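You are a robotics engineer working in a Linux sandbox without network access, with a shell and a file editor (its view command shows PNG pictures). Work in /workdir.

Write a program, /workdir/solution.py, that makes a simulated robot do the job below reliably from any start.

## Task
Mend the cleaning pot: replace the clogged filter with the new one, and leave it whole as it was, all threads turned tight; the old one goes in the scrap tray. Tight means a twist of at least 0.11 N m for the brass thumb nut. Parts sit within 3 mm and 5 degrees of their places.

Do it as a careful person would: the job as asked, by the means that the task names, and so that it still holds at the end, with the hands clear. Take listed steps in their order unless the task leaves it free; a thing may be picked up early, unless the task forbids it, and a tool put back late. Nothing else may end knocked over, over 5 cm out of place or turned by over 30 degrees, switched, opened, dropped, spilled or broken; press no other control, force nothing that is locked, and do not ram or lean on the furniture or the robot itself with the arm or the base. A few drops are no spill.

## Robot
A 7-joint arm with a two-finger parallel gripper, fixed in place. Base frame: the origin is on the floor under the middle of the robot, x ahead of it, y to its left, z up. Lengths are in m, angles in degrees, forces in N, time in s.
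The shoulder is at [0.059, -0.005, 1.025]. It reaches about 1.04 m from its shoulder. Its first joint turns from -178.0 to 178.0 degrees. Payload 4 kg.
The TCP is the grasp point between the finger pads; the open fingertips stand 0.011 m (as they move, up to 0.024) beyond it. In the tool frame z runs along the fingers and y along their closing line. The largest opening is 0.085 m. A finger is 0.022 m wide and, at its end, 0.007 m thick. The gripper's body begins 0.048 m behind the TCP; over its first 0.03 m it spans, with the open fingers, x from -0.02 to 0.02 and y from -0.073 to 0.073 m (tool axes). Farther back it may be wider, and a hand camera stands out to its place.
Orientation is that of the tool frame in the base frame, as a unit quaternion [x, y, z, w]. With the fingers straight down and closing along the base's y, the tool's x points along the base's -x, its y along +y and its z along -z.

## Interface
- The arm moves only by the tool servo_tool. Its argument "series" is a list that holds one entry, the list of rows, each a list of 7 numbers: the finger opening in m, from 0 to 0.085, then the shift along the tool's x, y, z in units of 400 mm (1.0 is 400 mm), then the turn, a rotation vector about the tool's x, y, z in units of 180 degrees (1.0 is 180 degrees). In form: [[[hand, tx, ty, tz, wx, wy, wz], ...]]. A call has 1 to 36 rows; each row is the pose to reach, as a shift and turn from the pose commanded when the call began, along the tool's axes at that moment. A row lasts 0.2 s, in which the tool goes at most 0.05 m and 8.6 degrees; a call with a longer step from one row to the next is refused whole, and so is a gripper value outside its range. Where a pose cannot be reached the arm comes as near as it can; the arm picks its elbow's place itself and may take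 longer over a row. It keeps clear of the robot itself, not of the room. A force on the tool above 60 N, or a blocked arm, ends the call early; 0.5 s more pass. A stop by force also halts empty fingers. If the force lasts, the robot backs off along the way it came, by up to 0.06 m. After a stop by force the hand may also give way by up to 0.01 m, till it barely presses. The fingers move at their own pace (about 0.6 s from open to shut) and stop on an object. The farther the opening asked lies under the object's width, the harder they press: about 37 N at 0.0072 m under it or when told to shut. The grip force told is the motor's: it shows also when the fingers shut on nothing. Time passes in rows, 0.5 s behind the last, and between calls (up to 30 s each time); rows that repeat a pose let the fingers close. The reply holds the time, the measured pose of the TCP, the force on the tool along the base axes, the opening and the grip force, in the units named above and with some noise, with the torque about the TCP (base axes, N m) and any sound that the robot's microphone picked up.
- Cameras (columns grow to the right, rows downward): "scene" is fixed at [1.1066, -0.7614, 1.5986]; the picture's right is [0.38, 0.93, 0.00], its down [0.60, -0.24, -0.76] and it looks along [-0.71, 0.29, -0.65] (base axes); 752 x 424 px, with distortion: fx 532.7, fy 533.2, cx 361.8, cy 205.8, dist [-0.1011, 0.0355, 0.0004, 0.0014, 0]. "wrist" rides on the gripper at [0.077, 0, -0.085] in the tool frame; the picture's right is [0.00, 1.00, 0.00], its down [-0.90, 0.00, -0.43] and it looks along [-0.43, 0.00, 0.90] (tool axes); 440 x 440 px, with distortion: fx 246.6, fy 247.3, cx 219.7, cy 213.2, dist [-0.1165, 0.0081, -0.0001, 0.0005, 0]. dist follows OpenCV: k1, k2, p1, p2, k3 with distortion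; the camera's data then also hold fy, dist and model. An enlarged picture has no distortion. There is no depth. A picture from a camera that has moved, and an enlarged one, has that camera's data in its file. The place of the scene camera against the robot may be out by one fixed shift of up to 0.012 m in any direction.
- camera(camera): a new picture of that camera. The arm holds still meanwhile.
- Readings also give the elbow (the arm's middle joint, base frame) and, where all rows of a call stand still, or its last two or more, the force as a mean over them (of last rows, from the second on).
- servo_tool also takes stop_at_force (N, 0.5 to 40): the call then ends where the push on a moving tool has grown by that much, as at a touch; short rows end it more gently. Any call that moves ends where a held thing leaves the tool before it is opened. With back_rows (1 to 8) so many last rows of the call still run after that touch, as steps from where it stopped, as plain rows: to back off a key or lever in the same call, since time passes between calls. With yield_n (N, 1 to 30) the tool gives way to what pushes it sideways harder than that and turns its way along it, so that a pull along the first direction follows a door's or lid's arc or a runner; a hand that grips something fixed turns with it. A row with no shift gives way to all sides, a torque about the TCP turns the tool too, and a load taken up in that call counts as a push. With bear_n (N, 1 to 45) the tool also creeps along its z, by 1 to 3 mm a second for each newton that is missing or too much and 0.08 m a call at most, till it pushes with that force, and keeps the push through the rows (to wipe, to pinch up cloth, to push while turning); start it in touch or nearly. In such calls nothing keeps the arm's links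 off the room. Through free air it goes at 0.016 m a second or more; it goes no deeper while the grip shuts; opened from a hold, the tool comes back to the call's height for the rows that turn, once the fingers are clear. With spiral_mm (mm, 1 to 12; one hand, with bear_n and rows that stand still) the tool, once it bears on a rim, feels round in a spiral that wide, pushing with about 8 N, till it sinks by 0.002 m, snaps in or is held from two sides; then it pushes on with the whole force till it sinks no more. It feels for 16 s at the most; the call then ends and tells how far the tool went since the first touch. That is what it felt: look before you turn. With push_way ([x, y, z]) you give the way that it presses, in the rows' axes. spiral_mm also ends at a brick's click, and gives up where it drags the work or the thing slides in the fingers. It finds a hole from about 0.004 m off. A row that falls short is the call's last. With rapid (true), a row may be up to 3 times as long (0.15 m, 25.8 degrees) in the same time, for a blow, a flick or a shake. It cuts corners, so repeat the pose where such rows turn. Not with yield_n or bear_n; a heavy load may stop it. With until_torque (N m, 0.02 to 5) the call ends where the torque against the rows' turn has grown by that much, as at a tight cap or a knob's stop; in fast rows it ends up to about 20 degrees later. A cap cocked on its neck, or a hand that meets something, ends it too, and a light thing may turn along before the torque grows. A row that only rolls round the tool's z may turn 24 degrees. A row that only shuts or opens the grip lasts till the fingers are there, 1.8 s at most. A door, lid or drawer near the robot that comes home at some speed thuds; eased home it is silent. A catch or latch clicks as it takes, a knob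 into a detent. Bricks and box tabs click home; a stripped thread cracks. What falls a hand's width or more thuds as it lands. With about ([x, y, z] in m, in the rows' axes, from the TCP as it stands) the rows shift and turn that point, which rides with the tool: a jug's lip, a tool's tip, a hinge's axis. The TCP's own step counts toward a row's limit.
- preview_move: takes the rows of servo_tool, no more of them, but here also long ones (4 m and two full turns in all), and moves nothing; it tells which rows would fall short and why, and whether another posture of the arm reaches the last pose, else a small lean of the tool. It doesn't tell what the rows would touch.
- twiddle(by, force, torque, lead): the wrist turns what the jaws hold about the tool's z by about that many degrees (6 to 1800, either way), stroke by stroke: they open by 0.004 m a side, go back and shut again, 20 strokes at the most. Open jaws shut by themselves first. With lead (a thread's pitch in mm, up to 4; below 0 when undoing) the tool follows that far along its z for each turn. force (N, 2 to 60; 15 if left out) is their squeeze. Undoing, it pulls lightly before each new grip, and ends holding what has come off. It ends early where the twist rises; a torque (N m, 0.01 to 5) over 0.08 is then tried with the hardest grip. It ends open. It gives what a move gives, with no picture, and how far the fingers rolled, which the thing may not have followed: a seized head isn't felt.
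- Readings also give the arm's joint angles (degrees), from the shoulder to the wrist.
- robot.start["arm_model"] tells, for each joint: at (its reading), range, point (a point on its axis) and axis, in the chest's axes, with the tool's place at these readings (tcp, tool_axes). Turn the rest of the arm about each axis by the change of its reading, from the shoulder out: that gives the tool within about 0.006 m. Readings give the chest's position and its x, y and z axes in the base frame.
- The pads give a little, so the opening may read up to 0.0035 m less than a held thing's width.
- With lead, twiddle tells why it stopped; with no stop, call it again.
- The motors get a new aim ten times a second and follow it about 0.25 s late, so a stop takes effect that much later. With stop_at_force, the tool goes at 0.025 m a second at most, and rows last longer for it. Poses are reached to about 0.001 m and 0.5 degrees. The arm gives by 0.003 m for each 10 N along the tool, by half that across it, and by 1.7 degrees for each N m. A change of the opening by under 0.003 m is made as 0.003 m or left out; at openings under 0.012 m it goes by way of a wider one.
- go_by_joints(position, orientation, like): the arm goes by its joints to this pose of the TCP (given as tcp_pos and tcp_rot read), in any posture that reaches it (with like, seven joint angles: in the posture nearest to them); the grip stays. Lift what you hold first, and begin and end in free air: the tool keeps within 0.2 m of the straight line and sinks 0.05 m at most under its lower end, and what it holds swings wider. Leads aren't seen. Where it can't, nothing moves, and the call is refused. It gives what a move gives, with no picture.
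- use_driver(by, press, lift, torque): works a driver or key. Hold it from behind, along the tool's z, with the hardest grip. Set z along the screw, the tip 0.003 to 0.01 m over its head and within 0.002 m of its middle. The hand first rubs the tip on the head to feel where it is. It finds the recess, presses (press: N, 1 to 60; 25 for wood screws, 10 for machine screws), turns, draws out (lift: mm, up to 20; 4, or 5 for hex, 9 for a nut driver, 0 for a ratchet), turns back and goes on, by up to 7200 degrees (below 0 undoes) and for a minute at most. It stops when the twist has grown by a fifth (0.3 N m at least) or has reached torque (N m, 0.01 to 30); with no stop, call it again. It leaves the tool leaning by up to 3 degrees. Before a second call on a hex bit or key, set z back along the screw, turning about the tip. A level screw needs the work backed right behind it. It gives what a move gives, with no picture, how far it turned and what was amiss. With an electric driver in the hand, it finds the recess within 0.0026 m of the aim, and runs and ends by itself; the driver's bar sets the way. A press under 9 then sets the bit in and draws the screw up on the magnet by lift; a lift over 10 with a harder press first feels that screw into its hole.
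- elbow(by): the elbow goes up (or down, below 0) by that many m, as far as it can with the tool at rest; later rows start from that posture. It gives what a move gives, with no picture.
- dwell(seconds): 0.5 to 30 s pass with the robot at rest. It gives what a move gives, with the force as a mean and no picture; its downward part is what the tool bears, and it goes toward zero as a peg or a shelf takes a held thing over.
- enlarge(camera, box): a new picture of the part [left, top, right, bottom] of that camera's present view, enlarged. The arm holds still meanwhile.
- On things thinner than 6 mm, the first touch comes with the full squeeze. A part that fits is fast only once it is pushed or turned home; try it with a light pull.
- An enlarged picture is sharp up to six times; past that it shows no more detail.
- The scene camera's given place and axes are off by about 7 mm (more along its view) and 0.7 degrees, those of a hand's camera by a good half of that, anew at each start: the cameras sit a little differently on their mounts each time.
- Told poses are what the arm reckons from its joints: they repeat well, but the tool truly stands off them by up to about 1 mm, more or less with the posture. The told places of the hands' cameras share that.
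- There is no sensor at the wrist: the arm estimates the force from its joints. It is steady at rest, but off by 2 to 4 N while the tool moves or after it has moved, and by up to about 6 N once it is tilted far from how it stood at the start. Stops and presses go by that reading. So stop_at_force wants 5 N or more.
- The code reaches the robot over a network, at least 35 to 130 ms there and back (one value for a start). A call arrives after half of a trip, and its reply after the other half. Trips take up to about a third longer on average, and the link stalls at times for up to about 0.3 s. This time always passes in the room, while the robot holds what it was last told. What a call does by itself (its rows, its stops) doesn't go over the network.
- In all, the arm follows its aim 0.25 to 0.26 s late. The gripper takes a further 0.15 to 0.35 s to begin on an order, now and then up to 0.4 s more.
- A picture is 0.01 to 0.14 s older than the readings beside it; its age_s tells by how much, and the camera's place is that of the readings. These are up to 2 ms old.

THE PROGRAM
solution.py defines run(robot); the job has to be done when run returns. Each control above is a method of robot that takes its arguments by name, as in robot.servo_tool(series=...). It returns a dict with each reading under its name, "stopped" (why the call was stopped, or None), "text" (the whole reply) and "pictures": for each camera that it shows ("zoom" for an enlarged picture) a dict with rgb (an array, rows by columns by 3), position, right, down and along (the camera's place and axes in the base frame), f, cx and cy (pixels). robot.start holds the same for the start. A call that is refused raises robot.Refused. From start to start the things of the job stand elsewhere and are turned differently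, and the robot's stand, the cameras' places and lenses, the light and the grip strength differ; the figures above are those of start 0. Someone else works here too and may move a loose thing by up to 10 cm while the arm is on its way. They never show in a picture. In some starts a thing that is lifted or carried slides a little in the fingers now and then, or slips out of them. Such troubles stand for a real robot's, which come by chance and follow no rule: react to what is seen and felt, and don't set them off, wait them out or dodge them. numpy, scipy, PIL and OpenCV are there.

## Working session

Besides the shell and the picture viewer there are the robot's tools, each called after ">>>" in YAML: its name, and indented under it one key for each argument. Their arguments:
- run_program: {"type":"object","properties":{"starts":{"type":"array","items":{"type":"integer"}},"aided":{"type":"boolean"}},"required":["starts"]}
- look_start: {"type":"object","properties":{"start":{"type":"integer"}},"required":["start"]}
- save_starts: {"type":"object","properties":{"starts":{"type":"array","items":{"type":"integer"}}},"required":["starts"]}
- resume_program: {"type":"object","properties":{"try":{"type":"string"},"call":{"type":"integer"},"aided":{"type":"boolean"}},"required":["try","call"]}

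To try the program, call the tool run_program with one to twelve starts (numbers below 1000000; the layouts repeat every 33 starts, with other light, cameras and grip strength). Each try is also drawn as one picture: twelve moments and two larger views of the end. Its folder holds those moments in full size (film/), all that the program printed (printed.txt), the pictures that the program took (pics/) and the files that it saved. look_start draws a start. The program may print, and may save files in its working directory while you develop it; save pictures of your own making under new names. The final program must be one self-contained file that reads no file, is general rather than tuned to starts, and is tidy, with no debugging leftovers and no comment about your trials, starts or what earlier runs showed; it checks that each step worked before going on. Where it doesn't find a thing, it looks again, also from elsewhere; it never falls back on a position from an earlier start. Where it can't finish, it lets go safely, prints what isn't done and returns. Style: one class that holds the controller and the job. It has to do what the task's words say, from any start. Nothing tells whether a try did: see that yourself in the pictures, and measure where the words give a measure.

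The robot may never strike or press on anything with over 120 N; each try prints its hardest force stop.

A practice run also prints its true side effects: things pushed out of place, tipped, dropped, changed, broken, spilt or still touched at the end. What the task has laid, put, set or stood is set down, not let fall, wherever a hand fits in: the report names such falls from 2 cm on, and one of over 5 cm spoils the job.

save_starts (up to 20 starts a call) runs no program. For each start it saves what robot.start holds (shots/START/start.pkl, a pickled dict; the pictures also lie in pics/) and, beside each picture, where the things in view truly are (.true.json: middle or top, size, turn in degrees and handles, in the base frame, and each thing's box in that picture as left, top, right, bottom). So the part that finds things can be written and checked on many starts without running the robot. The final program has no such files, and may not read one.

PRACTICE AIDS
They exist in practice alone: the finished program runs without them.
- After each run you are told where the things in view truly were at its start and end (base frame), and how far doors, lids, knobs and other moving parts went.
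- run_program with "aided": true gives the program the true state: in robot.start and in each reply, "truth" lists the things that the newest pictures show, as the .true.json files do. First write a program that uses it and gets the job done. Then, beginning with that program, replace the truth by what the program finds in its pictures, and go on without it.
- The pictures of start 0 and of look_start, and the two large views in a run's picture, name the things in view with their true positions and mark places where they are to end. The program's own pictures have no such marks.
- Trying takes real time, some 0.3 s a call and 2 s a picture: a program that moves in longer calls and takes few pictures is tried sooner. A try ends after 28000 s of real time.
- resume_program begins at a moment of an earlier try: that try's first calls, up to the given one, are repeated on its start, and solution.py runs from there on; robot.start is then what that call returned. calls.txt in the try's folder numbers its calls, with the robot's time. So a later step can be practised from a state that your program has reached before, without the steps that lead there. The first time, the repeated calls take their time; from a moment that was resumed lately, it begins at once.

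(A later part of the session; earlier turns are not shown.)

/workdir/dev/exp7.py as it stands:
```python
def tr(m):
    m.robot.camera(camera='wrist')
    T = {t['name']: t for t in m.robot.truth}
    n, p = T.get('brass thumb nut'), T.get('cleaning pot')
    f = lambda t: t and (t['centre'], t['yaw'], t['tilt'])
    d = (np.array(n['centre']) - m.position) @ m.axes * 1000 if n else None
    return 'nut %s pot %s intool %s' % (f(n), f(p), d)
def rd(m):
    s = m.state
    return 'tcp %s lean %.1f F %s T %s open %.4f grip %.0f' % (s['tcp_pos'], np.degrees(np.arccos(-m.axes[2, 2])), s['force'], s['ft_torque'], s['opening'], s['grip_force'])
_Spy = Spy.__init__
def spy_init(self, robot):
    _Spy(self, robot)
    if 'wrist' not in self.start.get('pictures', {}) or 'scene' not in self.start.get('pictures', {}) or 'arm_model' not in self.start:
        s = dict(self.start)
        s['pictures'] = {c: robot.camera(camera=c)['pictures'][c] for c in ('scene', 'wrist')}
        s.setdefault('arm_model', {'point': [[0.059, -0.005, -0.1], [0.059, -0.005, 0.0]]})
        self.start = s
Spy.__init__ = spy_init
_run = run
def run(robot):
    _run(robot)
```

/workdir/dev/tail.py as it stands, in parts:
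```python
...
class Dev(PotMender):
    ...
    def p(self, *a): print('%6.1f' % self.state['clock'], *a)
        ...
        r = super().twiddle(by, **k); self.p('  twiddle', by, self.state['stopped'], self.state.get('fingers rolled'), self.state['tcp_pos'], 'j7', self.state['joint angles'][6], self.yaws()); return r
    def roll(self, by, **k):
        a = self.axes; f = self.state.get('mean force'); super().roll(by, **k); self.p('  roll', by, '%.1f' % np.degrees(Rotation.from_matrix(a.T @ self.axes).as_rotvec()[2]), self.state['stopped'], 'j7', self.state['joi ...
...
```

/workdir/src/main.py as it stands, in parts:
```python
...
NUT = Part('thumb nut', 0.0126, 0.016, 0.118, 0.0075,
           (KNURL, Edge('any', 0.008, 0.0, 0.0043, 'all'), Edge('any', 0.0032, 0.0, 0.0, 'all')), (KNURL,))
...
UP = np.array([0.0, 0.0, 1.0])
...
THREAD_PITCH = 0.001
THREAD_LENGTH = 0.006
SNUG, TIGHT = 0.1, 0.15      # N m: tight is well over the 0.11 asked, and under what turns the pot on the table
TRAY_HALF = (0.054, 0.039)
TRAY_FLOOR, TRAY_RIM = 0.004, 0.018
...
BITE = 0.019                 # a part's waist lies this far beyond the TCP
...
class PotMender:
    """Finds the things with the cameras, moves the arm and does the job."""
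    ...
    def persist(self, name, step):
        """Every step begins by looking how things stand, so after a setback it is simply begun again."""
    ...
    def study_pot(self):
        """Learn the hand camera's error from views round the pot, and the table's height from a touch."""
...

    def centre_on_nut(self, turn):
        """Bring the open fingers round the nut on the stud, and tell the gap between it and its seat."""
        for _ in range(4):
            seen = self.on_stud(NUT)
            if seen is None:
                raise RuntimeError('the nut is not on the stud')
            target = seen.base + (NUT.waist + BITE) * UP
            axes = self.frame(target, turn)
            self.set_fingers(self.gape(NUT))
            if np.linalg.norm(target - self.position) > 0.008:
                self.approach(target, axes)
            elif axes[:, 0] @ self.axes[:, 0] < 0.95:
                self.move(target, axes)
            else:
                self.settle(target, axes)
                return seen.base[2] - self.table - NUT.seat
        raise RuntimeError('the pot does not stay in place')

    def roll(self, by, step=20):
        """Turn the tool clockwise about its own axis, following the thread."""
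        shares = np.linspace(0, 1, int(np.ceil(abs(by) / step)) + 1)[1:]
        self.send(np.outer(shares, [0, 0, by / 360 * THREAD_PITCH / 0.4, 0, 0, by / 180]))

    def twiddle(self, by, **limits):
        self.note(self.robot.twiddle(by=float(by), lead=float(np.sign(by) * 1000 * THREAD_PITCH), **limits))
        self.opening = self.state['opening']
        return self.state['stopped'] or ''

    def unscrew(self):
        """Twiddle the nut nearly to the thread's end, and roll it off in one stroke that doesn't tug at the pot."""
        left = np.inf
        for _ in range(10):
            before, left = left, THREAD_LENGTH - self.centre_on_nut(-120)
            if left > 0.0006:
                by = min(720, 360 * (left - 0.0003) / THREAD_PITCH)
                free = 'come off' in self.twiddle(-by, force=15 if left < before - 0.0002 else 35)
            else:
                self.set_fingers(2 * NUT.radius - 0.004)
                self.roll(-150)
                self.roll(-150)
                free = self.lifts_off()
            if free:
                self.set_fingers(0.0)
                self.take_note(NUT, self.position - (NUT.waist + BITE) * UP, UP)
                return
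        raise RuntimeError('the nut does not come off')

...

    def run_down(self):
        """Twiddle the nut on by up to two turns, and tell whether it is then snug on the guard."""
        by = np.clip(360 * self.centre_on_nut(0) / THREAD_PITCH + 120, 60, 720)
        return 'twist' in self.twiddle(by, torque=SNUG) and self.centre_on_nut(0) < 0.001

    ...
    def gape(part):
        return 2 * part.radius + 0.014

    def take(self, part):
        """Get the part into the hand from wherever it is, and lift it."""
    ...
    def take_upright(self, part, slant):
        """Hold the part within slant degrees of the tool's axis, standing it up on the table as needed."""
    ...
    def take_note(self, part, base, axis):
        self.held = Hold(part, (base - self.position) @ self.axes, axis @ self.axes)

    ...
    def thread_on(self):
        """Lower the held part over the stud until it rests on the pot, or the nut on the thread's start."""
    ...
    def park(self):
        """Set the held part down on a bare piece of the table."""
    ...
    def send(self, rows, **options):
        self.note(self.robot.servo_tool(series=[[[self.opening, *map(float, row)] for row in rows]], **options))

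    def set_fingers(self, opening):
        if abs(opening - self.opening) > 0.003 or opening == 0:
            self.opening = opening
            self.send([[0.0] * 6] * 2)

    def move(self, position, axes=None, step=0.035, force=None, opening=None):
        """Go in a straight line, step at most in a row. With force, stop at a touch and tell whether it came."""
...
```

>>> resume_program:
  try: "030_start51"
  call: 78
  aided: true

```text
start 51: the program ran to its end; ended at 297 s after 13 calls; force stops 0; side effects: filter nut is still touched; picture: runs/034_start51/film.png
truly, at the start (base frame, m): cleaning pot middle [0.195, -0.684, 0.803], turned 166.0 degrees; new filter middle [0.375, -0.62, 0.753], turned -79.0 degrees; blue filter guard middle [0.192, -0.683, 0.843], turned 166.0 degrees; brass thumb nut middle [0.192, -0.683, 0.866], turned 166.0 degrees; scrap tray top [0.065, -0.638, 0.744], turned 180.0 degrees
truly, at the end (base frame, m): cleaning pot middle [0.196, -0.684, 0.803], turned 166.0 degrees; new filter middle [0.375, -0.62, 0.753], turned -79.0 degrees; blue filter guard middle [0.193, -0.683, 0.843], turned 166.0 degrees; brass thumb nut middle [0.193, -0.683, 0.874], turned 169.0 degrees; scrap tray top [0.065, -0.638, 0.744], turned 180.0 degrees; scrap tray middle [0.065, -0.638, 0.749], turned 180.0 degrees
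```

```bash
cd /workdir && cut -c1-230 $(ls -d runs/* | tail -1)/log.txt; cat > /tmp/j.py <<'EOF'
def job(m):
    m.p('X', tr(m), rd(m))
    r = PotMender.twiddle(m, -200, force=6); m.p('X', m.state['text'].replace('\n', ' | ')[-130:])
    m.p('X', tr(m), rd(m))
EOF
cat src/main.py dev/tail.py dev/exp7.py /tmp/j.py > solution.py
```

```text
 288.9 X nut ([0.193, -0.683, 0.872], 169.0, 0) pot ([0.196, -0.684, 0.803], 166.0, 0) intool [-0.09 -0.27 18.  ] tcp [0.1931, -0.6828, 0.89] lean 0.4 F [2.1, 0.6, -0.7] T [-0.05, 0.32, -0.1] open 0.0404 grip 0
 290.5 X shut nut ([0.193, -0.683, 0.872], 169.0, 0) pot ([0.196, -0.684, 0.803], 166.0, 0) intool [-0.04  0.07 17.8 ] tcp [0.193, -0.6831, 0.8898] lean 0.3 F [2.0, 0.6, -0.4] T [-0.11, 0.31, -0.14] open 0.0260 grip 11
 291.8 X  up nut ([0.193, -0.683, 0.872], 169.0, 0) pot ([0.196, -0.684, 0.803], 166.0, 0) intool [-0.04  0.07 17.8 ] tcp [0.193, -0.6831, 0.8898] lean 0.3 F [2.0, 0.8, -0.4] T [-0.08, 0.28, -0.13] open 0.0260 grip 11 [1.86, 0.85,
 293.7 X  up nut ([0.193, -0.683, 0.875], 169.0, 0) pot ([0.196, -0.684, 0.803], 166.0, 0) intool [ 0.1   0.24 15.5 ] tcp [0.1931, -0.6833, 0.8905] lean 0.4 F [1.4, 1.6, -0.1] T [-0.22, 0.13, -0.13] open 0.0260 grip 11 [1.91, 0.86
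 295.7 X  up nut ([0.193, -0.683, 0.873], 169.0, 0) pot ([0.196, -0.684, 0.803], 166.0, 0) intool [ 0.11 -0.3  17.9 ] tcp [0.1933, -0.6828, 0.8909] lean 0.4 F [0.7, 1.6, 0.1] T [-0.28, 0.05, 0.1] open 0.0260 grip 11 [0.8, 0.52, -0
 296.9 X  up nut ([0.193, -0.683, 0.874], 169.0, 0) pot ([0.196, -0.684, 0.803], 166.0, 0) intool [-0.02 -0.37 17.8 ] tcp [0.1932, -0.6827, 0.8918] lean 0.4 F [0.9, 1.3, -1.1] T [-0.25, 0.06, 0.08] open 0.0260 grip 12 [0.79, 1.33,
```

>>> resume_program:
  try: "030_start51"
  call: 78
  aided: true

```text
start 51: the program ran to its end; ended at 309 s after 5 calls; force stops 0; side effects: none; picture: runs/035_start51/film.png
truly, at the start (base frame, m): cleaning pot middle [0.195, -0.684, 0.803], turned 166.0 degrees; new filter middle [0.375, -0.62, 0.753], turned -79.0 degrees; blue filter guard middle [0.192, -0.683, 0.843], turned 166.0 degrees; brass thumb nut middle [0.192, -0.683, 0.866], turned 166.0 degrees; scrap tray top [0.065, -0.638, 0.744], turned 180.0 degrees
truly, at the end (base frame, m): cleaning pot middle [0.191, -0.679, 0.803], turned -87.0 degrees; new filter middle [0.375, -0.62, 0.753], turned -79.0 degrees; blue filter guard middle [0.191, -0.682, 0.843], turned -87.0 degrees; brass thumb nut middle [0.192, -0.682, 0.872], turned -82.0 degrees; clogged filter middle [0.191, -0.682, 0.841], turned -87.0 degrees; scrap tray top [0.065, -0.638, 0.744], turned 180.0 degrees; scrap tray middle [0.065, -0.638, 0.749], turned 180.0 degrees
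```

```bash
cd /workdir && cut -c1-230 $(ls -d runs/* | tail -1)/log.txt; cat > /tmp/j.py <<'EOF'
def job(m):
    m.p('X', tr(m), rd(m))
    r = PotMender.twiddle(m, -200, force=15, torque=0.05); m.p('X', m.state['text'].replace('\n', ' | ')[-130:])
    m.p('X', tr(m), rd(m))
EOF
cat src/main.py dev/tail.py dev/exp7.py /tmp/j.py > solution.py
```

```text
 288.9 X nut ([0.193, -0.683, 0.872], 169.0, 0) pot ([0.196, -0.684, 0.803], 166.0, 0) intool [-0.09 -0.27 18.  ] tcp [0.1931, -0.6828, 0.89] lean 0.4 F [2.1, 0.6, -0.7] T [-0.05, 0.32, -0.1] open 0.0404 grip 0
 309.2 X on: [0.0001, -0.0, 1.0248] | chest axes: [[1.0, 0.0, 0.0], [0.0, 1.0, 0.0], [0.0, 0.0, 1.0]] | fingers rolled: -200.0 | strokes: 3
 309.2 X nut ([0.192, -0.682, 0.872], -82.0, 0) pot ([0.191, -0.679, 0.803], -87.0, 0) intool [-0.4  -0.47 16.8 ] tcp [0.1924, -0.6824, 0.8888] lean 0.2 F [1.6, -1.4, 1.0] T [0.28, 0.28, 0.0] open 0.0392 grip 0
```

>>> resume_program:
  try: "030_start51"
  call: 78
  aided: true

```text
start 51: the program ran to its end; ended at 301 s after 5 calls; force stops 0; side effects: none; picture: runs/036_start51/film.png
truly, at the start (base frame, m): cleaning pot middle [0.195, -0.684, 0.803], turned 166.0 degrees; new filter middle [0.375, -0.62, 0.753], turned -79.0 degrees; blue filter guard middle [0.192, -0.683, 0.843], turned 166.0 degrees; brass thumb nut middle [0.192, -0.683, 0.866], turned 166.0 degrees; scrap tray top [0.065, -0.638, 0.744], turned 180.0 degrees
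truly, at the end (base frame, m): cleaning pot middle [0.196, -0.684, 0.803], turned 166.0 degrees; new filter middle [0.375, -0.62, 0.753], turned -79.0 degrees; blue filter guard middle [0.193, -0.683, 0.843], turned 166.0 degrees; brass thumb nut middle [0.193, -0.683, 0.872], turned 168.0 degrees; clogged filter middle [0.193, -0.683, 0.841], turned 166.0 degrees; scrap tray top [0.065, -0.638, 0.744], turned 180.0 degrees; scrap tray middle [0.065, -0.638, 0.749], turned 180.0 degrees
```

```bash
cd /workdir && cut -c1-230 $(ls -d runs/* | tail -1)/log.txt
```

```text
 288.9 X nut ([0.193, -0.683, 0.872], 169.0, 0) pot ([0.196, -0.684, 0.803], 166.0, 0) intool [-0.09 -0.27 18.  ] tcp [0.1931, -0.6828, 0.89] lean 0.4 F [2.1, 0.6, -0.7] T [-0.05, 0.32, -0.1] open 0.0404 grip 0
 300.8 X .0, 1.0, 0.0], [0.0, 0.0, 1.0]] | fingers rolled: -2.0 | strokes: 2 | stopped: the twist at the wrist rose to the torque asked for
 300.8 X nut ([0.193, -0.683, 0.872], 168.0, 0) pot ([0.196, -0.684, 0.803], 166.0, 0) intool [-0.12  0.04 17.1 ] tcp [0.193, -0.6831, 0.8891] lean 0.5 F [-0.1, -2.2, 0.2] T [0.25, 0.11, 0.04] open 0.0392 grip 0
```

```bash
cd /workdir && python - <<'EOF'
s = open('src/main.py').read()
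a = s.index('    def unscrew(self):'); b = s.index('    def run_down(self):')
s = s[:a] + '''    def unscrew(self):
        """Loosen the nut, twiddle it gently to where its thread ends and it turns no further, and lift it off."""
        gap = -np.inf
        for _ in range(12):
            before, gap = gap, self.centre_on_nut(-120)
            if gap < 0.001:
                self.twiddle(-750, force=15 if gap > before + 0.0003 else 35)
                continue
            end = self.twiddle(-750, torque=LOOSE)
            if 'come off' in end or 'twist' in end:
                self.set_fingers(0.0)
                if not self.move(self.position + 0.008 * UP, step=0.001, force=7):
                    self.take_note(NUT, self.position - (NUT.waist + BITE) * UP, UP)
                    return
                self.set_fingers(self.gape(NUT))
        raise RuntimeError('the nut does not come off')

''' + s[b:]
s = s.replace("THREAD_LENGTH = 0.006\n", "")
s = s.replace("SNUG, TIGHT = 0.1, 0.15      # N m: tight is well over the 0.11 asked, and under what turns the pot on the table\n",
              "LOOSE, SNUG = 0.05, 0.1      # N m: a nut that runs freely takes less, one that bears on the guard more\n"
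              "TIGHT = 0.15                 # well over the 0.11 asked, and under what turns the pot on the table\n")
open('src/main.py', 'w').write(s)
EOF
grep -n "THREAD_LENGTH\|self.roll\|def roll" src/main.py
cat > dev/j8.py <<'EOF'
def job(m):
    m.study_pot()
    m.p('X begin', tr(m))
    rng = np.random.default_rng(int(abs(m.pot[0]) * 1e5))
    for k in range(4):
        m.persist('off', lambda: m.take(NUT))
        m.p('X off', tr(m))
        if k == 3: break
        def on():
            m.take_upright(NUT, 2); m.thread_on(); m.held = None; m.fitted.add(NUT)
            m.twiddle(float(rng.uniform(250, 450)), torque=SNUG)
        m.persist('on', on)
        m.p('X on', tr(m))
    m.park()
EOF
cat src/main.py dev/tail.py dev/exp7.py dev/j8.py > solution.py; python -m py_compile solution.py
```

```text
202:    def roll(self, by, step=20):
239:        self.roll(16, step=2)
```

>>> run_program:
  starts: [51,59,41,44,45,49]
  aided: true

```text
start 51: the program ran to its end; ended at 550 s after 157 calls; force stops 0; side effects: none; picture: runs/037_start51/film.png
truly, at the start (base frame, m): cleaning pot middle [0.195, -0.684, 0.803], turned 166.0 degrees; new filter middle [0.375, -0.62, 0.753], turned -79.0 degrees; blue filter guard middle [0.192, -0.683, 0.843], turned 166.0 degrees; brass thumb nut middle [0.192, -0.683, 0.866], turned 166.0 degrees; scrap tray top [0.065, -0.638, 0.744], turned 180.0 degrees
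truly, at the end (base frame, m): cleaning pot middle [0.196, -0.683, 0.803], turned 172.0 degrees; new filter middle [0.375, -0.62, 0.753], turned -79.0 degrees; blue filter guard middle [0.192, -0.682, 0.843], turned 172.0 degrees; brass thumb nut middle [0.151, -0.514, 0.748], turned 23.0 degrees; scrap tray top [0.065, -0.638, 0.744], turned 180.0 degrees; scrap tray middle [0.065, -0.638, 0.749], turned 180.0 degrees

start 59: the program ran to its end; ended at 520 s after 163 calls; force stops 0; side effects: none; picture: runs/037_start59/film.png
truly, at the start (base frame, m): cleaning pot middle [0.311, -0.598, 0.803], turned 177.0 degrees; new filter middle [0.438, -0.543, 0.753], turned -78.0 degrees; blue filter guard middle [0.307, -0.597, 0.843], turned 177.0 degrees; brass thumb nut middle [0.307, -0.597, 0.866], turned 177.0 degrees; scrap tray top [0.12, -0.525, 0.744], turned -168.0 degrees; scrap tray middle [0.12, -0.525, 0.749], turned -168.0 degrees
truly, at the end (base frame, m): cleaning pot middle [0.311, -0.598, 0.803], turned 175.0 degrees; new filter middle [0.438, -0.543, 0.753], turned -78.0 degrees; blue filter guard middle [0.308, -0.599, 0.843], turned 175.0 degrees; brass thumb nut middle [0.266, -0.428, 0.748], turned 109.0 degrees; scrap tray top [0.12, -0.525, 0.744], turned -168.0 degrees; scrap tray middle [0.12, -0.525, 0.749], turned -168.0 degrees

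start 41: the program ran to its end; ended at 537 s after 164 calls; force stops 0; side effects: none; picture: runs/037_start41/film.png
truly, at the start (base frame, m): cleaning pot middle [0.293, -0.647, 0.803], turned 134.0 degrees; new filter middle [0.433, -0.565, 0.753], turned -61.0 degrees; blue filter guard middle [0.291, -0.644, 0.843], turned 134.0 degrees; brass thumb nut middle [0.291, -0.644, 0.866], turned 134.0 degrees; clogged filter middle [0.291, -0.644, 0.841], turned 134.0 degrees; scrap tray top [0.141, -0.555, 0.744], turned 163.0 degrees
truly, at the end (base frame, m): cleaning pot middle [0.293, -0.646, 0.803], turned 134.0 degrees; new filter middle [0.433, -0.565, 0.753], turned -61.0 degrees; brass thumb nut middle [0.311, -0.471, 0.748], turned 88.0 degrees; scrap tray top [0.141, -0.555, 0.744], turned 163.0 degrees; scrap tray middle [0.141, -0.555, 0.749], turned 163.0 degrees

start 44: the program ran to its end; ended at 551 s after 167 calls; force stops 0; side effects: none; picture: runs/037_start44/film.png
truly, at the start (base frame, m): cleaning pot middle [0.248, -0.598, 0.803], turned -107.0 degrees; new filter middle [0.369, -0.529, 0.753], turned -102.0 degrees; blue filter guard middle [0.247, -0.602, 0.843], turned -107.0 degrees; brass thumb nut middle [0.247, -0.602, 0.866], turned -107.0 degrees; scrap tray top [0.061, -0.537, 0.744], turned -161.0 degrees
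truly, at the end (base frame, m): cleaning pot middle [0.248, -0.598, 0.803], turned -108.0 degrees; new filter middle [0.369, -0.529, 0.753], turned -102.0 degrees; blue filter guard middle [0.247, -0.602, 0.843], turned -108.0 degrees; brass thumb nut middle [0.29, -0.433, 0.748], turned 138.0 degrees; scrap tray top [0.061, -0.537, 0.744], turned -161.0 degrees; scrap tray middle [0.061, -0.537, 0.749], turned -161.0 degrees

start 45: the program ran to its end; ended at 646 s after 186 calls; force stops 0; side effects: none; picture: runs/037_start45/film.png
truly, at the start (base frame, m): cleaning pot middle [0.164, -0.42, 0.803], turned 119.0 degrees; new filter middle [0.335, -0.557, 0.753], turned -98.0 degrees; blue filter guard middle [0.163, -0.417, 0.843], turned 119.0 degrees; brass thumb nut middle [0.163, -0.417, 0.866], turned 119.0 degrees; scrap tray top [0.021, -0.493, 0.744], turned 178.0 degrees
truly, at the end (base frame, m): cleaning pot middle [0.167, -0.42, 0.803], turned 134.0 degrees; new filter middle [0.335, -0.557, 0.753], turned -98.0 degrees; blue filter guard middle [0.165, -0.418, 0.843], turned 134.0 degrees; brass thumb nut middle [0.208, -0.588, 0.748], turned 150.0 degrees; clogged filter middle [0.165, -0.418, 0.841], turned 135.0 degrees; scrap tray top [0.021, -0.493, 0.744], turned 178.0 degrees; scrap tray middle [0.021, -0.493, 0.749], turned 178.0 degrees

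start 49: the program ran to its end; ended at 516 s after 159 calls; force stops 0; side effects: none; picture: runs/037_start49/film.png
truly, at the start (base frame, m): cleaning pot middle [0.2, -0.495, 0.803], turned 172.0 degrees; new filter middle [0.378, -0.57, 0.753], turned -76.0 degrees; blue filter guard middle [0.197, -0.494, 0.843], turned 172.0 degrees; brass thumb nut middle [0.197, -0.494, 0.866], turned 172.0 degrees; clogged filter middle [0.197, -0.494, 0.841], turned 172.0 degrees; scrap tray top [0.069, -0.582, 0.744], turned 175.0 degrees
truly, at the end (base frame, m): cleaning pot middle [0.201, -0.495, 0.803], turned 172.0 degrees; new filter middle [0.378, -0.57, 0.753], turned -76.0 degrees; blue filter guard middle [0.197, -0.494, 0.843], turned 171.0 degrees; brass thumb nut middle [0.367, -0.452, 0.748], turned 12.0 degrees; scrap tray top [0.069, -0.582, 0.744], turned 175.0 degrees; scrap tray middle [0.069, -0.582, 0.749], turned 175.0 degrees
```

```bash
cd /workdir; n=$(ls -d runs/* | tail -1 | cut -c6-8); for r in runs/${n}_*; do echo == $r; grep -E " X |twiddle|Setback|stop move<unscrew|Error" $r/log.txt | sed -e 's/the twist at the wrist rose to the torque asked for/TWIST/' -e 's/it has come off its thread and is still held/OFF/' | cut -c1-190; done
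```

```text
== runs/037_start41
  38.3 X begin nut ([0.291, -0.644, 0.866], 134.0, 0) pot ([0.293, -0.647, 0.803], 134.0, 0) intool [-0.55 -0.75 20.5 ]
 112.8   twiddle -750 None -750.0 [0.2902, -0.6439, 0.8871] j7 85.2 [('pot', 134.0, 0, 0.803), ('nut', 160.0, 0, 0.868)]
 182.9   twiddle -750 None -750.0 [0.291, -0.6442, 0.8893] j7 88.3 [('pot', 134.0, 0, 0.803), ('nut', -174.0, 0, 0.87)]
 251.2   twiddle -750 OFF -750.0 [0.2911, -0.6446, 0.8958] j7 88.4 [('pot', 134.0, 0, 0.803), ('nut', -145.0, 0, 0.877)]
 256.5 X off nut ([0.291, -0.644, 0.915], -145.0, 0) pot ([0.294, -0.646, 0.803], 134.0, 0) intool [ 0.08 -0.03 19.4 ]
 306.5   twiddle 340.3385000801029 None 340.0 [0.2911, -0.6437, 0.8903] j7 -150.5 [('pot', 134.0, 0, 0.803), ('nut', 145.0, 0, 0.871)]
 306.5 X on nut ([0.291, -0.644, 0.871], 145.0, 0) pot ([0.293, -0.646, 0.803], 134.0, 0) intool [-0.17 -0.1  19.3 ]
 343.8   twiddle -750 OFF -460.0 [0.2908, -0.6434, 0.8953] j7 155.7 [('pot', 134.0, 0, 0.803), ('nut', -115.0, 0, 0.878)]
 349.1 X off nut ([0.291, -0.643, 0.918], -115.0, 0) pot ([0.293, -0.646, 0.803], 134.0, 0) intool [ 0.    0.45 17.5 ]
 401.0   twiddle 273.4937911948755 None 274.0 [0.2911, -0.6442, 0.8886] j7 -86.8 [('pot', 134.0, 0, 0.803), ('nut', -180.0, 0, 0.871)]
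 401.0 X on nut ([0.291, -0.644, 0.871], -180.0, 0) pot ([0.293, -0.646, 0.803], 134.0, 0) intool [ 0.07  0.29 17.6 ]
 437.8   twiddle -750 OFF -460.0 [0.2904, -0.6435, 0.896] j7 156.0 [('pot', 134.0, 0, 0.803), ('nut', -78.0, 0, 0.877)]
 443.1 X off nut ([0.291, -0.644, 0.917], -78.0, 0) pot ([0.293, -0.646, 0.803], 134.0, 0) intool [-0.5   0.29 18.8 ]
 479.9   twiddle 342.81911464198686 None 343.0 [0.2911, -0.6437, 0.8895] j7 -153.7 [('pot', 134.0, 0, 0.803), ('nut', 139.0, 0, 0.871)]
 479.9 X on nut ([0.291, -0.644, 0.871], 139.0, 0) pot ([0.293, -0.646, 0.803], 134.0, 0) intool [-0.25 -0.39 18.5 ]
 515.7   twiddle -750 OFF -460.0 [0.2912, -0.6438, 0.8954] j7 155.5 [('pot', 134.0, 0, 0.803), ('nut', -120.0, 0, 0.877)]
 520.9 X off nut ([0.291, -0.643, 0.916], -120.0, 0) pot ([0.293, -0.646, 0.803], 134.0, 0) intool [ 0.68 -0.33 18.9 ]
== runs/037_start44
  38.1 X begin nut ([0.247, -0.602, 0.866], -107.0, 0) pot ([0.248, -0.598, 0.803], -107.0, 0) intool [-0.1   1.67 19.5 ]
 111.6   twiddle -750 None -750.0 [0.2465, -0.6014, 0.8861] j7 85.0 [('pot', -107.0, 0, 0.803), ('nut', -79.0, 0, 0.868)]
 184.7   twiddle -750 None -750.0 [0.2467, -0.6014, 0.8887] j7 87.2 [('pot', -108.0, 0, 0.803), ('nut', -55.0, 0, 0.87)]
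 255.4   twiddle -750 OFF -750.0 [0.2463, -0.6011, 0.8951] j7 88.0 [('pot', -108.0, 0, 0.803), ('nut', -27.0, 0, 0.877)]
 260.6 X off nut ([0.247, -0.601, 0.916], -27.0, 0) pot ([0.249, -0.598, 0.803], -108.0, 0) intool [ 0.35  0.84 18.19]
 306.4   twiddle 368.72635584849115 None 369.0 [0.246, -0.6011, 0.8899] j7 -2.3 [('pot', -108.0, 0, 0.803), ('nut', -126.0, 0, 0.871)]
 306.4 X on nut ([0.248, -0.601, 0.871], -126.0, 0) pot ([0.249, -0.598, 0.803], -108.0, 0) intool [ 0.09 -1.81 18.92]
 367.6   twiddle -750 TWIST -471.0 [0.2465, -0.6003, 0.8892] j7 5.0 [('pot', -108.0, 0, 0.803), ('nut', -18.0, 0, 0.872)]
 373.4 X off nut ([0.248, -0.601, 0.917], -18.0, 0) pot ([0.249, -0.598, 0.803], -108.0, 0) intool [ 1.15 -0.94 17.69]
 403.9   twiddle 319.0925344451226 None 319.0 [0.2463, -0.6007, 0.8887] j7 -120.4 [('pot', -108.0, 0, 0.803), ('nut', 23.0, 0, 0.871)]
 403.9 X on nut ([0.248, -0.601, 0.871], 23.0, 0) pot ([0.249, -0.598, 0.803], -108.0, 0) intool [-1.68  0.64 17.69]
 440.1   twiddle -750 OFF -470.0 [0.247, -0.6016, 0.8953] j7 160.0 [('pot', -108.0, 0, 0.803), ('nut', 135.0, 1, 0.878)]
 445.3 X off nut ([0.248, -0.601, 0.916], 135.0, 1) pot ([0.249, -0.598, 0.803], -108.0, 0) intool [ 0.44  0.28 18.7 ]
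 480.5   twiddle 314.64973131756807 None 315.0 [0.2468, -0.6012, 0.8895] j7 -117.0 [('pot', -108.0, 0, 0.803), ('nut', 10.0, 0, 0.871)]
 480.5 X on nut ([0.248, -0.601, 0.871], 10.0, 0) pot ([0.249, -0.598, 0.803], -108.0, 0) intool [-0.97  0.73 18.5 ]
 529.0   twiddle -750 OFF -650.0 [0.2465, -0.6018, 0.8944] j7 160.5 [('pot', -108.0, 0, 0.803), ('nut', -62.0, 1, 0.877)]
 534.3 X off nut ([0.248, -0.601, 0.917], -62.0, 1) pot ([0.248, -0.598, 0.803], -108.0, 0) intool [ 0.12  1.1  17.61]
== runs/037_start45
  39.0 X begin nut ([0.163, -0.417, 0.866], 119.0, 0) pot ([0.164, -0.42, 0.803], 119.0, 0) intool [ 0.52 -0.12 20.3 ]
 114.6   twiddle -750 None -750.0 [0.1626, -0.4176, 0.8867] j7 86.0 [('pot', 120.0, 0, 0.803), ('nut', 149.0, 0, 0.868)]
 183.9   twiddle -750 None -750.0 [0.1636, -0.4169, 0.8887] j7 88.5 [('pot', 120.0, 0, 0.803), ('nut', 179.0, 0, 0.87)]
 261.1   twiddle -750 TWIST -678.0 [0.1628, -0.4171, 0.8904] j7 28.2 [('pot', 130.0, 0, 0.803), ('nut', 140.0, 0, 0.872)]
 264.2   stop move<unscrew<take [0.1629, -0.4171, 0.8906] [0.0, 1.2, 2.8] stopped in row 4: the force on the tool  []
 287.5   twiddle -750 OFF -310.0 [0.1627, -0.4174, 0.8949] j7 168.1 [('pot', 130.0, 0, 0.803), ('nut', 90.0, 0, 0.877)]
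 293.0 X off nut ([0.163, -0.418, 0.917], 90.0, 0) pot ([0.166, -0.421, 0.803], 130.0, 0) intool [-0.65  0.06 18.2 ]
 342.8   twiddle 413.7551424322346 None 414.0 [0.1638, -0.4186, 0.8881] j7 -36.0 [('pot', 129.0, 0, 0.803), ('nut', -150.0, 0, 0.871)]
 342.8 X on nut ([0.164, -0.418, 0.871], -150.0, 0) pot ([0.166, -0.421, 0.803], 129.0, 0) intool [-0.48  0.16 17.1 ]
 396.7   twiddle -750 OFF -670.0 [0.1642, -0.4189, 0.8958] j7 164.7 [('pot', 129.0, 0, 0.803), ('nut', 159.0, 0, 0.877)]
 402.2 X off nut ([0.164, -0.418, 0.916], 159.0, 0) pot ([0.166, -0.421, 0.803], 129.0, 0) intool [ 0.39 -0.08 19.3 ]
 467.0   twiddle 413.31545766481815 None 413.0 [0.1645, -0.418, 0.8915] j7 -35.6 [('pot', 129.0, 0, 0.803), ('nut', -84.0, 0, 0.871)]
 467.0 X on nut ([0.164, -0.418, 0.871], -84.0, 0) pot ([0.166, -0.421, 0.803], 129.0, 0) intool [ 0.26  0.41 20.5 ]
 521.2   twiddle -750 TWIST -491.0 [0.1648, -0.418, 0.8908] j7 26.0 [('pot', 135.0, 0, 0.803), ('nut', 48.0, 0, 0.872)]
 524.6   stop move<unscrew<take [0.1648, -0.4181, 0.8909] [0.7, 1.0, 1.9] stopped in row 5: the force on the tool  []
 547.4   twiddle -750 OFF -310.0 [0.1644, -0.4172, 0.8954] j7 166.9 [('pot', 135.0, 0, 0.803), ('nut', -2.0, 0, 0.877)]
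 552.9 X off nut ([0.165, -0.417, 0.917], -2.0, 0) pot ([0.167, -0.42, 0.803], 135.0, 0) intool [ 0.4   0.27 17.9 ]
 589.6   twiddle 302.7465340273268 None 303.0 [0.1651, -0.4181, 0.8892] j7 -93.3 [('pot', 134.0, 0, 0.803), ('nut', -133.0, 0, 0.871)]
 589.6 X on nut ([0.165, -0.418, 0.871], -133.0, 0) pot ([0.167, -0.42, 0.803], 134.0, 0) intool [ 0.17  0.13 18.2 ]
 625.4   twiddle -750 TWIST -318.0 [0.1654, -0.4182, 0.8902] j7 26.3 [('pot', 134.0, 0, 0.803), ('nut', 177.0, 0, 0.872)]
 631.5 X off nut ([0.165, -0.418, 0.916], 177.0, 0) pot ([0.167, -0.42, 0.803], 134.0, 0) intool [-0.44  0.13 18.8 ]
== runs/037_start49
  37.3 X begin nut ([0.197, -0.494, 0.866], 172.0, 0) pot ([0.2, -0.495, 0.803], 172.0, 0) intool [-0.2  -0.38 20.3 ]
 110.0   twiddle -750 None -750.0 [0.1963, -0.4942, 0.888] j7 84.7 [('pot', 172.0, 0, 0.803), ('nut', -156.0, 0, 0.868)]
 181.7   twiddle -750 None -750.0 [0.1971, -0.4941, 0.8889] j7 84.1 [('pot', 172.0, 0, 0.803), ('nut', -122.0, 0, 0.87)]
 235.5   twiddle -750 OFF -670.0 [0.1963, -0.4931, 0.8959] j7 167.8 [('pot', 172.0, 0, 0.803), ('nut', -171.0, 0, 0.877)]
 240.8 X off nut ([0.197, -0.494, 0.916], -171.0, 0) pot ([0.2, -0.495, 0.803], 172.0, 0) intool [-1.05 -0.04 19.9 ]
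 276.0   twiddle 343.10203764619064 None 343.0 [0.1972, -0.4942, 0.8904] j7 -132.2 [('pot', 172.0, 0, 0.803), ('nut', 17.0, 0, 0.871)]
 276.0 X on nut ([0.197, -0.495, 0.871], 17.0, 0) pot ([0.2, -0.495, 0.803], 172.0, 0) intool [-0.74 -0.68 19.39]
 333.3   twiddle -750 TWIST -491.0 [0.1971, -0.4938, 0.8918] j7 22.8 [('pot', 172.0, 0, 0.803), ('nut', 145.0, 0, 0.872)]
 338.9 X off nut ([0.197, -0.494, 0.916], 145.0, 0) pot ([0.2, -0.495, 0.803], 172.0, 0) intool [ 0.29 -0.22 20.1 ]
 370.4   twiddle 335.21373611162903 None 335.0 [0.1972, -0.4941, 0.891] j7 -125.3 [('pot', 172.0, 0, 0.803), ('nut', 148.0, 0, 0.871)]
 370.4 X on nut ([0.197, -0.495, 0.871], 148.0, 0) pot ([0.201, -0.495, 0.803], 172.0, 0) intool [-0.63 -0.7  20.  ]
 404.0   twiddle -750 OFF -490.0 [0.1973, -0.4944, 0.896] j7 168.7 [('pot', 172.0, 0, 0.803), ('nut', -81.0, 0, 0.878)]
 409.2 X off nut ([0.197, -0.494, 0.917], -81.0, 0) pot ([0.201, -0.495, 0.803], 172.0, 0) intool [ 0.33 -0.29 18.4 ]
 457.6   twiddle 397.4076090489311 None 397.0 [0.1975, -0.4947, 0.889] j7 -25.2 [('pot', 172.0, 0, 0.803), ('nut', 52.0, 0, 0.871)]
 457.6 X on nut ([0.197, -0.495, 0.871], 52.0, 0) pot ([0.201, -0.495, 0.803], 172.0, 0) intool [ 0.53  0.26 18.  ]
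 493.3   twiddle -750 OFF -490.0 [0.1973, -0.494, 0.8963] j7 168.0 [('pot', 172.0, 0, 0.803), ('nut', -177.0, 0, 0.877)]
 498.5 X off nut ([0.197, -0.495, 0.917], -177.0, 0) pot ([0.201, -0.495, 0.803], 172.0, 0) intool [-0.6  -0.84 17.9 ]
== runs/037_start51
  37.7 X begin nut ([0.192, -0.683, 0.866], 166.0, 0) pot ([0.195, -0.684, 0.803], 166.0, 0) intool [-0.43 -0.19 19.6 ]
 109.7   twiddle -750 None -750.0 [0.1916, -0.6829, 0.8879] j7 87.7 [('pot', 166.0, 0, 0.803), ('nut', -165.0, 0, 0.868)]
 182.2   twiddle -750 None -750.0 [0.1921, -0.6826, 0.8891] j7 88.7 [('pot', 166.0, 0, 0.803), ('nut', -133.0, 0, 0.87)]
 253.0   twiddle -750 OFF -750.0 [0.1914, -0.6833, 0.8958] j7 89.5 [('pot', 166.0, 0, 0.803), ('nut', -103.0, 0, 0.877)]
 258.1 X off nut ([0.192, -0.683, 0.915], -103.0, 1) pot ([0.196, -0.684, 0.803], 166.0, 0) intool [ 0.23  0.24 19.3 ]
 302.5   twiddle 430.4114025199954 None 430.0 [0.1918, -0.6826, 0.8902] j7 -66.0 [('pot', 166.0, 0, 0.803), ('nut', 99.0, 0, 0.871)]
 302.5 X on nut ([0.192, -0.683, 0.871], 99.0, 0) pot ([0.195, -0.684, 0.803], 166.0, 0) intool [ 0.09 -0.39 19.2 ]
 337.6   twiddle -750 OFF -460.0 [0.1919, -0.6821, 0.8953] j7 157.4 [('pot', 166.0, 0, 0.803), ('nut', -162.0, 0, 0.877)]
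 342.9 X off nut ([0.192, -0.682, 0.917], -162.0, 0) pot ([0.195, -0.684, 0.803], 166.0, 0) intool [ 0.43 -0.12 18.2 ]
 388.6   twiddle 351.8980407402559 None 352.0 [0.1921, -0.6828, 0.8896] j7 10.7 [('pot', 166.0, 0, 0.803), ('nut', 47.0, 0, 0.871)]
 388.6 X on nut ([0.192, -0.683, 0.871], 47.0, 0) pot ([0.195, -0.683, 0.803], 166.0, 0) intool [ 0.38  0.23 18.6 ]
 425.0   twiddle -750 OFF -460.0 [0.192, -0.6828, 0.8955] j7 157.6 [('pot', 166.0, 0, 0.803), ('nut', 147.0, 0, 0.877)]
 430.2 X off nut ([0.192, -0.682, 0.916], 148.0, 0) pot ([0.195, -0.683, 0.803], 166.0, 0) intool [ 0.31 -0.42 18.4 ]
 477.0   twiddle 438.41025814173645 None 438.0 [0.192, -0.6827, 0.8896] j7 -73.7 [('pot', 166.0, 0, 0.803), ('nut', -88.0, 0, 0.871)]
 477.0 X on nut ([0.192, -0.683, 0.871], -88.0, 0) pot ([0.195, -0.684, 0.803], 166.0, 0) intool [ 0.03 -0.22 18.6 ]
 530.5   twiddle -750 TWIST -461.0 [0.192, -0.6831, 0.8895] j7 -8.1 [('pot', 172.0, 0, 0.803), ('nut', 14.0, 0, 0.872)]
 536.4 X off nut ([0.192, -0.682, 0.916], 14.0, 0) pot ([0.196, -0.683, 0.803], 172.0, 0) intool [-0.7   0.05 17.9 ]
== runs/037_start59
  37.1 X begin nut ([0.307, -0.597, 0.866], 177.0, 0) pot ([0.311, -0.598, 0.803], 177.0, 0) intool [ 0.48 -1.2  20.7 ]
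 110.0   twiddle -750 None -750.0 [0.3077, -0.5972, 0.8871] j7 83.7 [('pot', 177.0, 0, 0.803), ('nut', -153.0, 0, 0.868)]
 181.8   twiddle -750 None -750.0 [0.3078, -0.5977, 0.8898] j7 86.8 [('pot', 177.0, 0, 0.803), ('nut', -123.0, 0, 0.87)]
 249.6   twiddle -750 OFF -750.0 [0.3081, -0.5968, 0.8954] j7 87.4 [('pot', 177.0, 0, 0.803), ('nut', -93.0, 0, 0.877)]
 254.6 X off nut ([0.307, -0.597, 0.916], -93.0, 0) pot ([0.311, -0.598, 0.803], 177.0, 0) intool [-0.96  0.31 18.5 ]
 286.6   twiddle 283.8181373434377 None 284.0 [0.3079, -0.5978, 0.8895] j7 -91.4 [('pot', 176.0, 0, 0.803), ('nut', -98.0, 0, 0.871)]
 286.6 X on nut ([0.308, -0.598, 0.871], -98.0, 0) pot ([0.311, -0.598, 0.803], 176.0, 0) intool [-0.11 -0.14 18.5 ]
 302.7   twiddle -750 OFF -290.0 [0.3088, -0.5979, 0.8951] j7 160.8 [('pot', 176.0, 0, 0.803), ('nut', -168.0, 0, 0.877)]
 307.7 X off nut ([0.309, -0.598, 0.916], -168.0, 0) pot ([0.311, -0.598, 0.803], 176.0, 0) intool [-0.3  -0.14 18.7 ]
 342.5   twiddle 292.54529530621994 None 292.0 [0.3089, -0.5977, 0.8897] j7 -99.3 [('pot', 175.0, 0, 0.803), ('nut', 81.0, 0, 0.871)]
 342.5 X on nut ([0.308, -0.598, 0.871], 81.0, 0) pot ([0.311, -0.598, 0.803], 175.0, 0) intool [ 0.94 -0.3  18.7 ]
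 376.5   twiddle -750 OFF -470.0 [0.3082, -0.5976, 0.8949] j7 161.1 [('pot', 175.0, 0, 0.803), ('nut', -169.0, 1, 0.878)]
 381.5 X off nut ([0.307, -0.597, 0.918], -169.0, 1) pot ([0.311, -0.598, 0.803], 175.0, 0) intool [ 0.32 -0.91 17.3 ]
 446.3   twiddle 383.09683258567287 None 383.0 [0.3084, -0.5979, 0.8865] j7 -17.2 [('pot', 175.0, 0, 0.803), ('nut', -4.0, 0, 0.871)]
 446.3 X on nut ([0.308, -0.598, 0.871], -4.0, 0) pot ([0.311, -0.598, 0.803], 175.0, 0) intool [ 0.26  0.33 15.5 ]
 501.1   twiddle -750 TWIST -471.0 [0.3082, -0.5984, 0.891] j7 3.9 [('pot', 175.0, 0, 0.803), ('nut', 105.0, 0, 0.872)]
 506.8 X off nut ([0.308, -0.598, 0.915], 105.0, 0) pot ([0.311, -0.598, 0.803], 175.0, 0) intool [-0.51  0.12 19.9 ]
```

```bash
cd /workdir && python - <<'EOF'
s = open('src/main.py').read()
a = s.index('    def roll(self, by, step=20):'); b = s.index('    def twiddle(self')
s = s[:a] + s[b:]
s = s.replace("        self.roll(16, step=2)\n", "        self.send([[0, 0, 0, 0, 0, turn / 180] for turn in range(2, 18, 2)])\n")
a = s.index('    def unscrew(self):'); b = s.index('    def run_down(self):')
s = s[:a] + '''    def unscrew(self):
        """Loosen the nut, twiddle it gently to where its thread ends and it turns no further, and lift it off."""
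        gap = -np.inf
        for _ in range(12):
            before, gap = gap, self.centre_on_nut(-120)
            if gap < 0.001:
                self.twiddle(-750, force=15 if gap > before + 0.0003 else 35)
            elif self.twiddle(-750, torque=LOOSE) and self.lifts_off():
                self.take_note(NUT, self.position - (NUT.waist + BITE) * UP, UP)
                return
        raise RuntimeError('the nut does not come off')

    def lifts_off(self):
        """Pull at the nut with less than the pot's weight, and let go again unless it comes."""
        self.set_fingers(0.0)
        stuck = self.move(self.position + 0.008 * UP, step=0.0005, force=7)
        if stuck:
            self.set_fingers(self.gape(NUT))
        return not stuck

''' + s[b:]
s = s.replace('''    def twiddle(self, by, **limits):
''', '''    def twiddle(self, by, **limits):
        """Turn the nut along its thread, clockwise if by is above 0, and tell why it ended early, if it did."""
''')
open('src/main.py', 'w').write(s)
t = open('dev/tail.py').read()
a = t.index('    def roll(self, by, **k):'); b = t.index('    def centre_on_nut')
open('dev/tail.py', 'w').write(t[:a] + t[b:])
EOF
awk 'length>120' src/main.py; sed -n 180,245p src/main.py; cp src/main.py solution.py; python -m py_compile solution.py
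```

```text
        self.move(position, self.frame(position))

    # ------------------------------------------------------------------ the nut on its thread

    def centre_on_nut(self, turn):
        """Bring the open fingers round the nut on the stud, and tell the gap between it and its seat."""
        for _ in range(4):
            seen = self.on_stud(NUT)
            if seen is None:
                raise RuntimeError('the nut is not on the stud')
            target = seen.base + (NUT.waist + BITE) * UP
            axes = self.frame(target, turn)
            self.set_fingers(self.gape(NUT))
            if np.linalg.norm(target - self.position) > 0.008:
                self.approach(target, axes)
            elif axes[:, 0] @ self.axes[:, 0] < 0.95:
                self.move(target, axes)
            else:
                self.settle(target, axes)
                return seen.base[2] - self.table - NUT.seat
        raise RuntimeError('the pot does not stay in place')

    def twiddle(self, by, **limits):
        """Turn the nut along its thread, clockwise if by is above 0, and tell why it ended early, if it did."""
        self.note(self.robot.twiddle(by=float(by), lead=float(np.sign(by) * 1000 * THREAD_PITCH), **limits))
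        self.opening = self.state['opening']
        return self.state['stopped'] or ''

    def unscrew(self):
        """Loosen the nut, twiddle it gently to where its thread ends and it turns no further, and lift it off."""
        gap = -np.inf
        for _ in range(12):
            before, gap = gap, self.centre_on_nut(-120)
            if gap < 0.001:
                self.twiddle(-750, force=15 if gap > before + 0.0003 else 35)
            elif self.twiddle(-750, torque=LOOSE) and self.lifts_off():
                self.take_note(NUT, self.position - (NUT.waist + BITE) * UP, UP)
                return
        raise RuntimeError('the nut does not come off')

    def lifts_off(self):
        """Pull at the nut with less than the pot's weight, and let go again unless it comes."""
        self.set_fingers(0.0)
        stuck = self.move(self.position + 0.008 * UP, step=0.0005, force=7)
        if stuck:
            self.set_fingers(self.gape(NUT))
        return not stuck

    def run_down(self):
        """Twiddle the nut on by up to two turns, and tell whether it is then snug on the guard."""
        by = np.clip(360 * self.centre_on_nut(0) / THREAD_PITCH + 120, 60, 720)
        return 'twist' in self.twiddle(by, torque=SNUG) and self.centre_on_nut(0) < 0.001

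    def tighten(self):
        """Turn the snug nut on, leaning on it to keep the pot still; tell whether it then bears the full twist."""
        self.centre_on_nut(0)
        self.set_fingers(0.0)
        self.move(self.position - 0.002 * UP)
        self.send([[0, 0, 0, 0, 0, turn / 180] for turn in range(2, 18, 2)])
        self.set_fingers(self.gape(NUT))
        self.centre_on_nut(0)
        return 'twist' in self.twiddle(12, torque=TIGHT)

    # ------------------------------------------------------------------ handling parts

    @staticmethod
```

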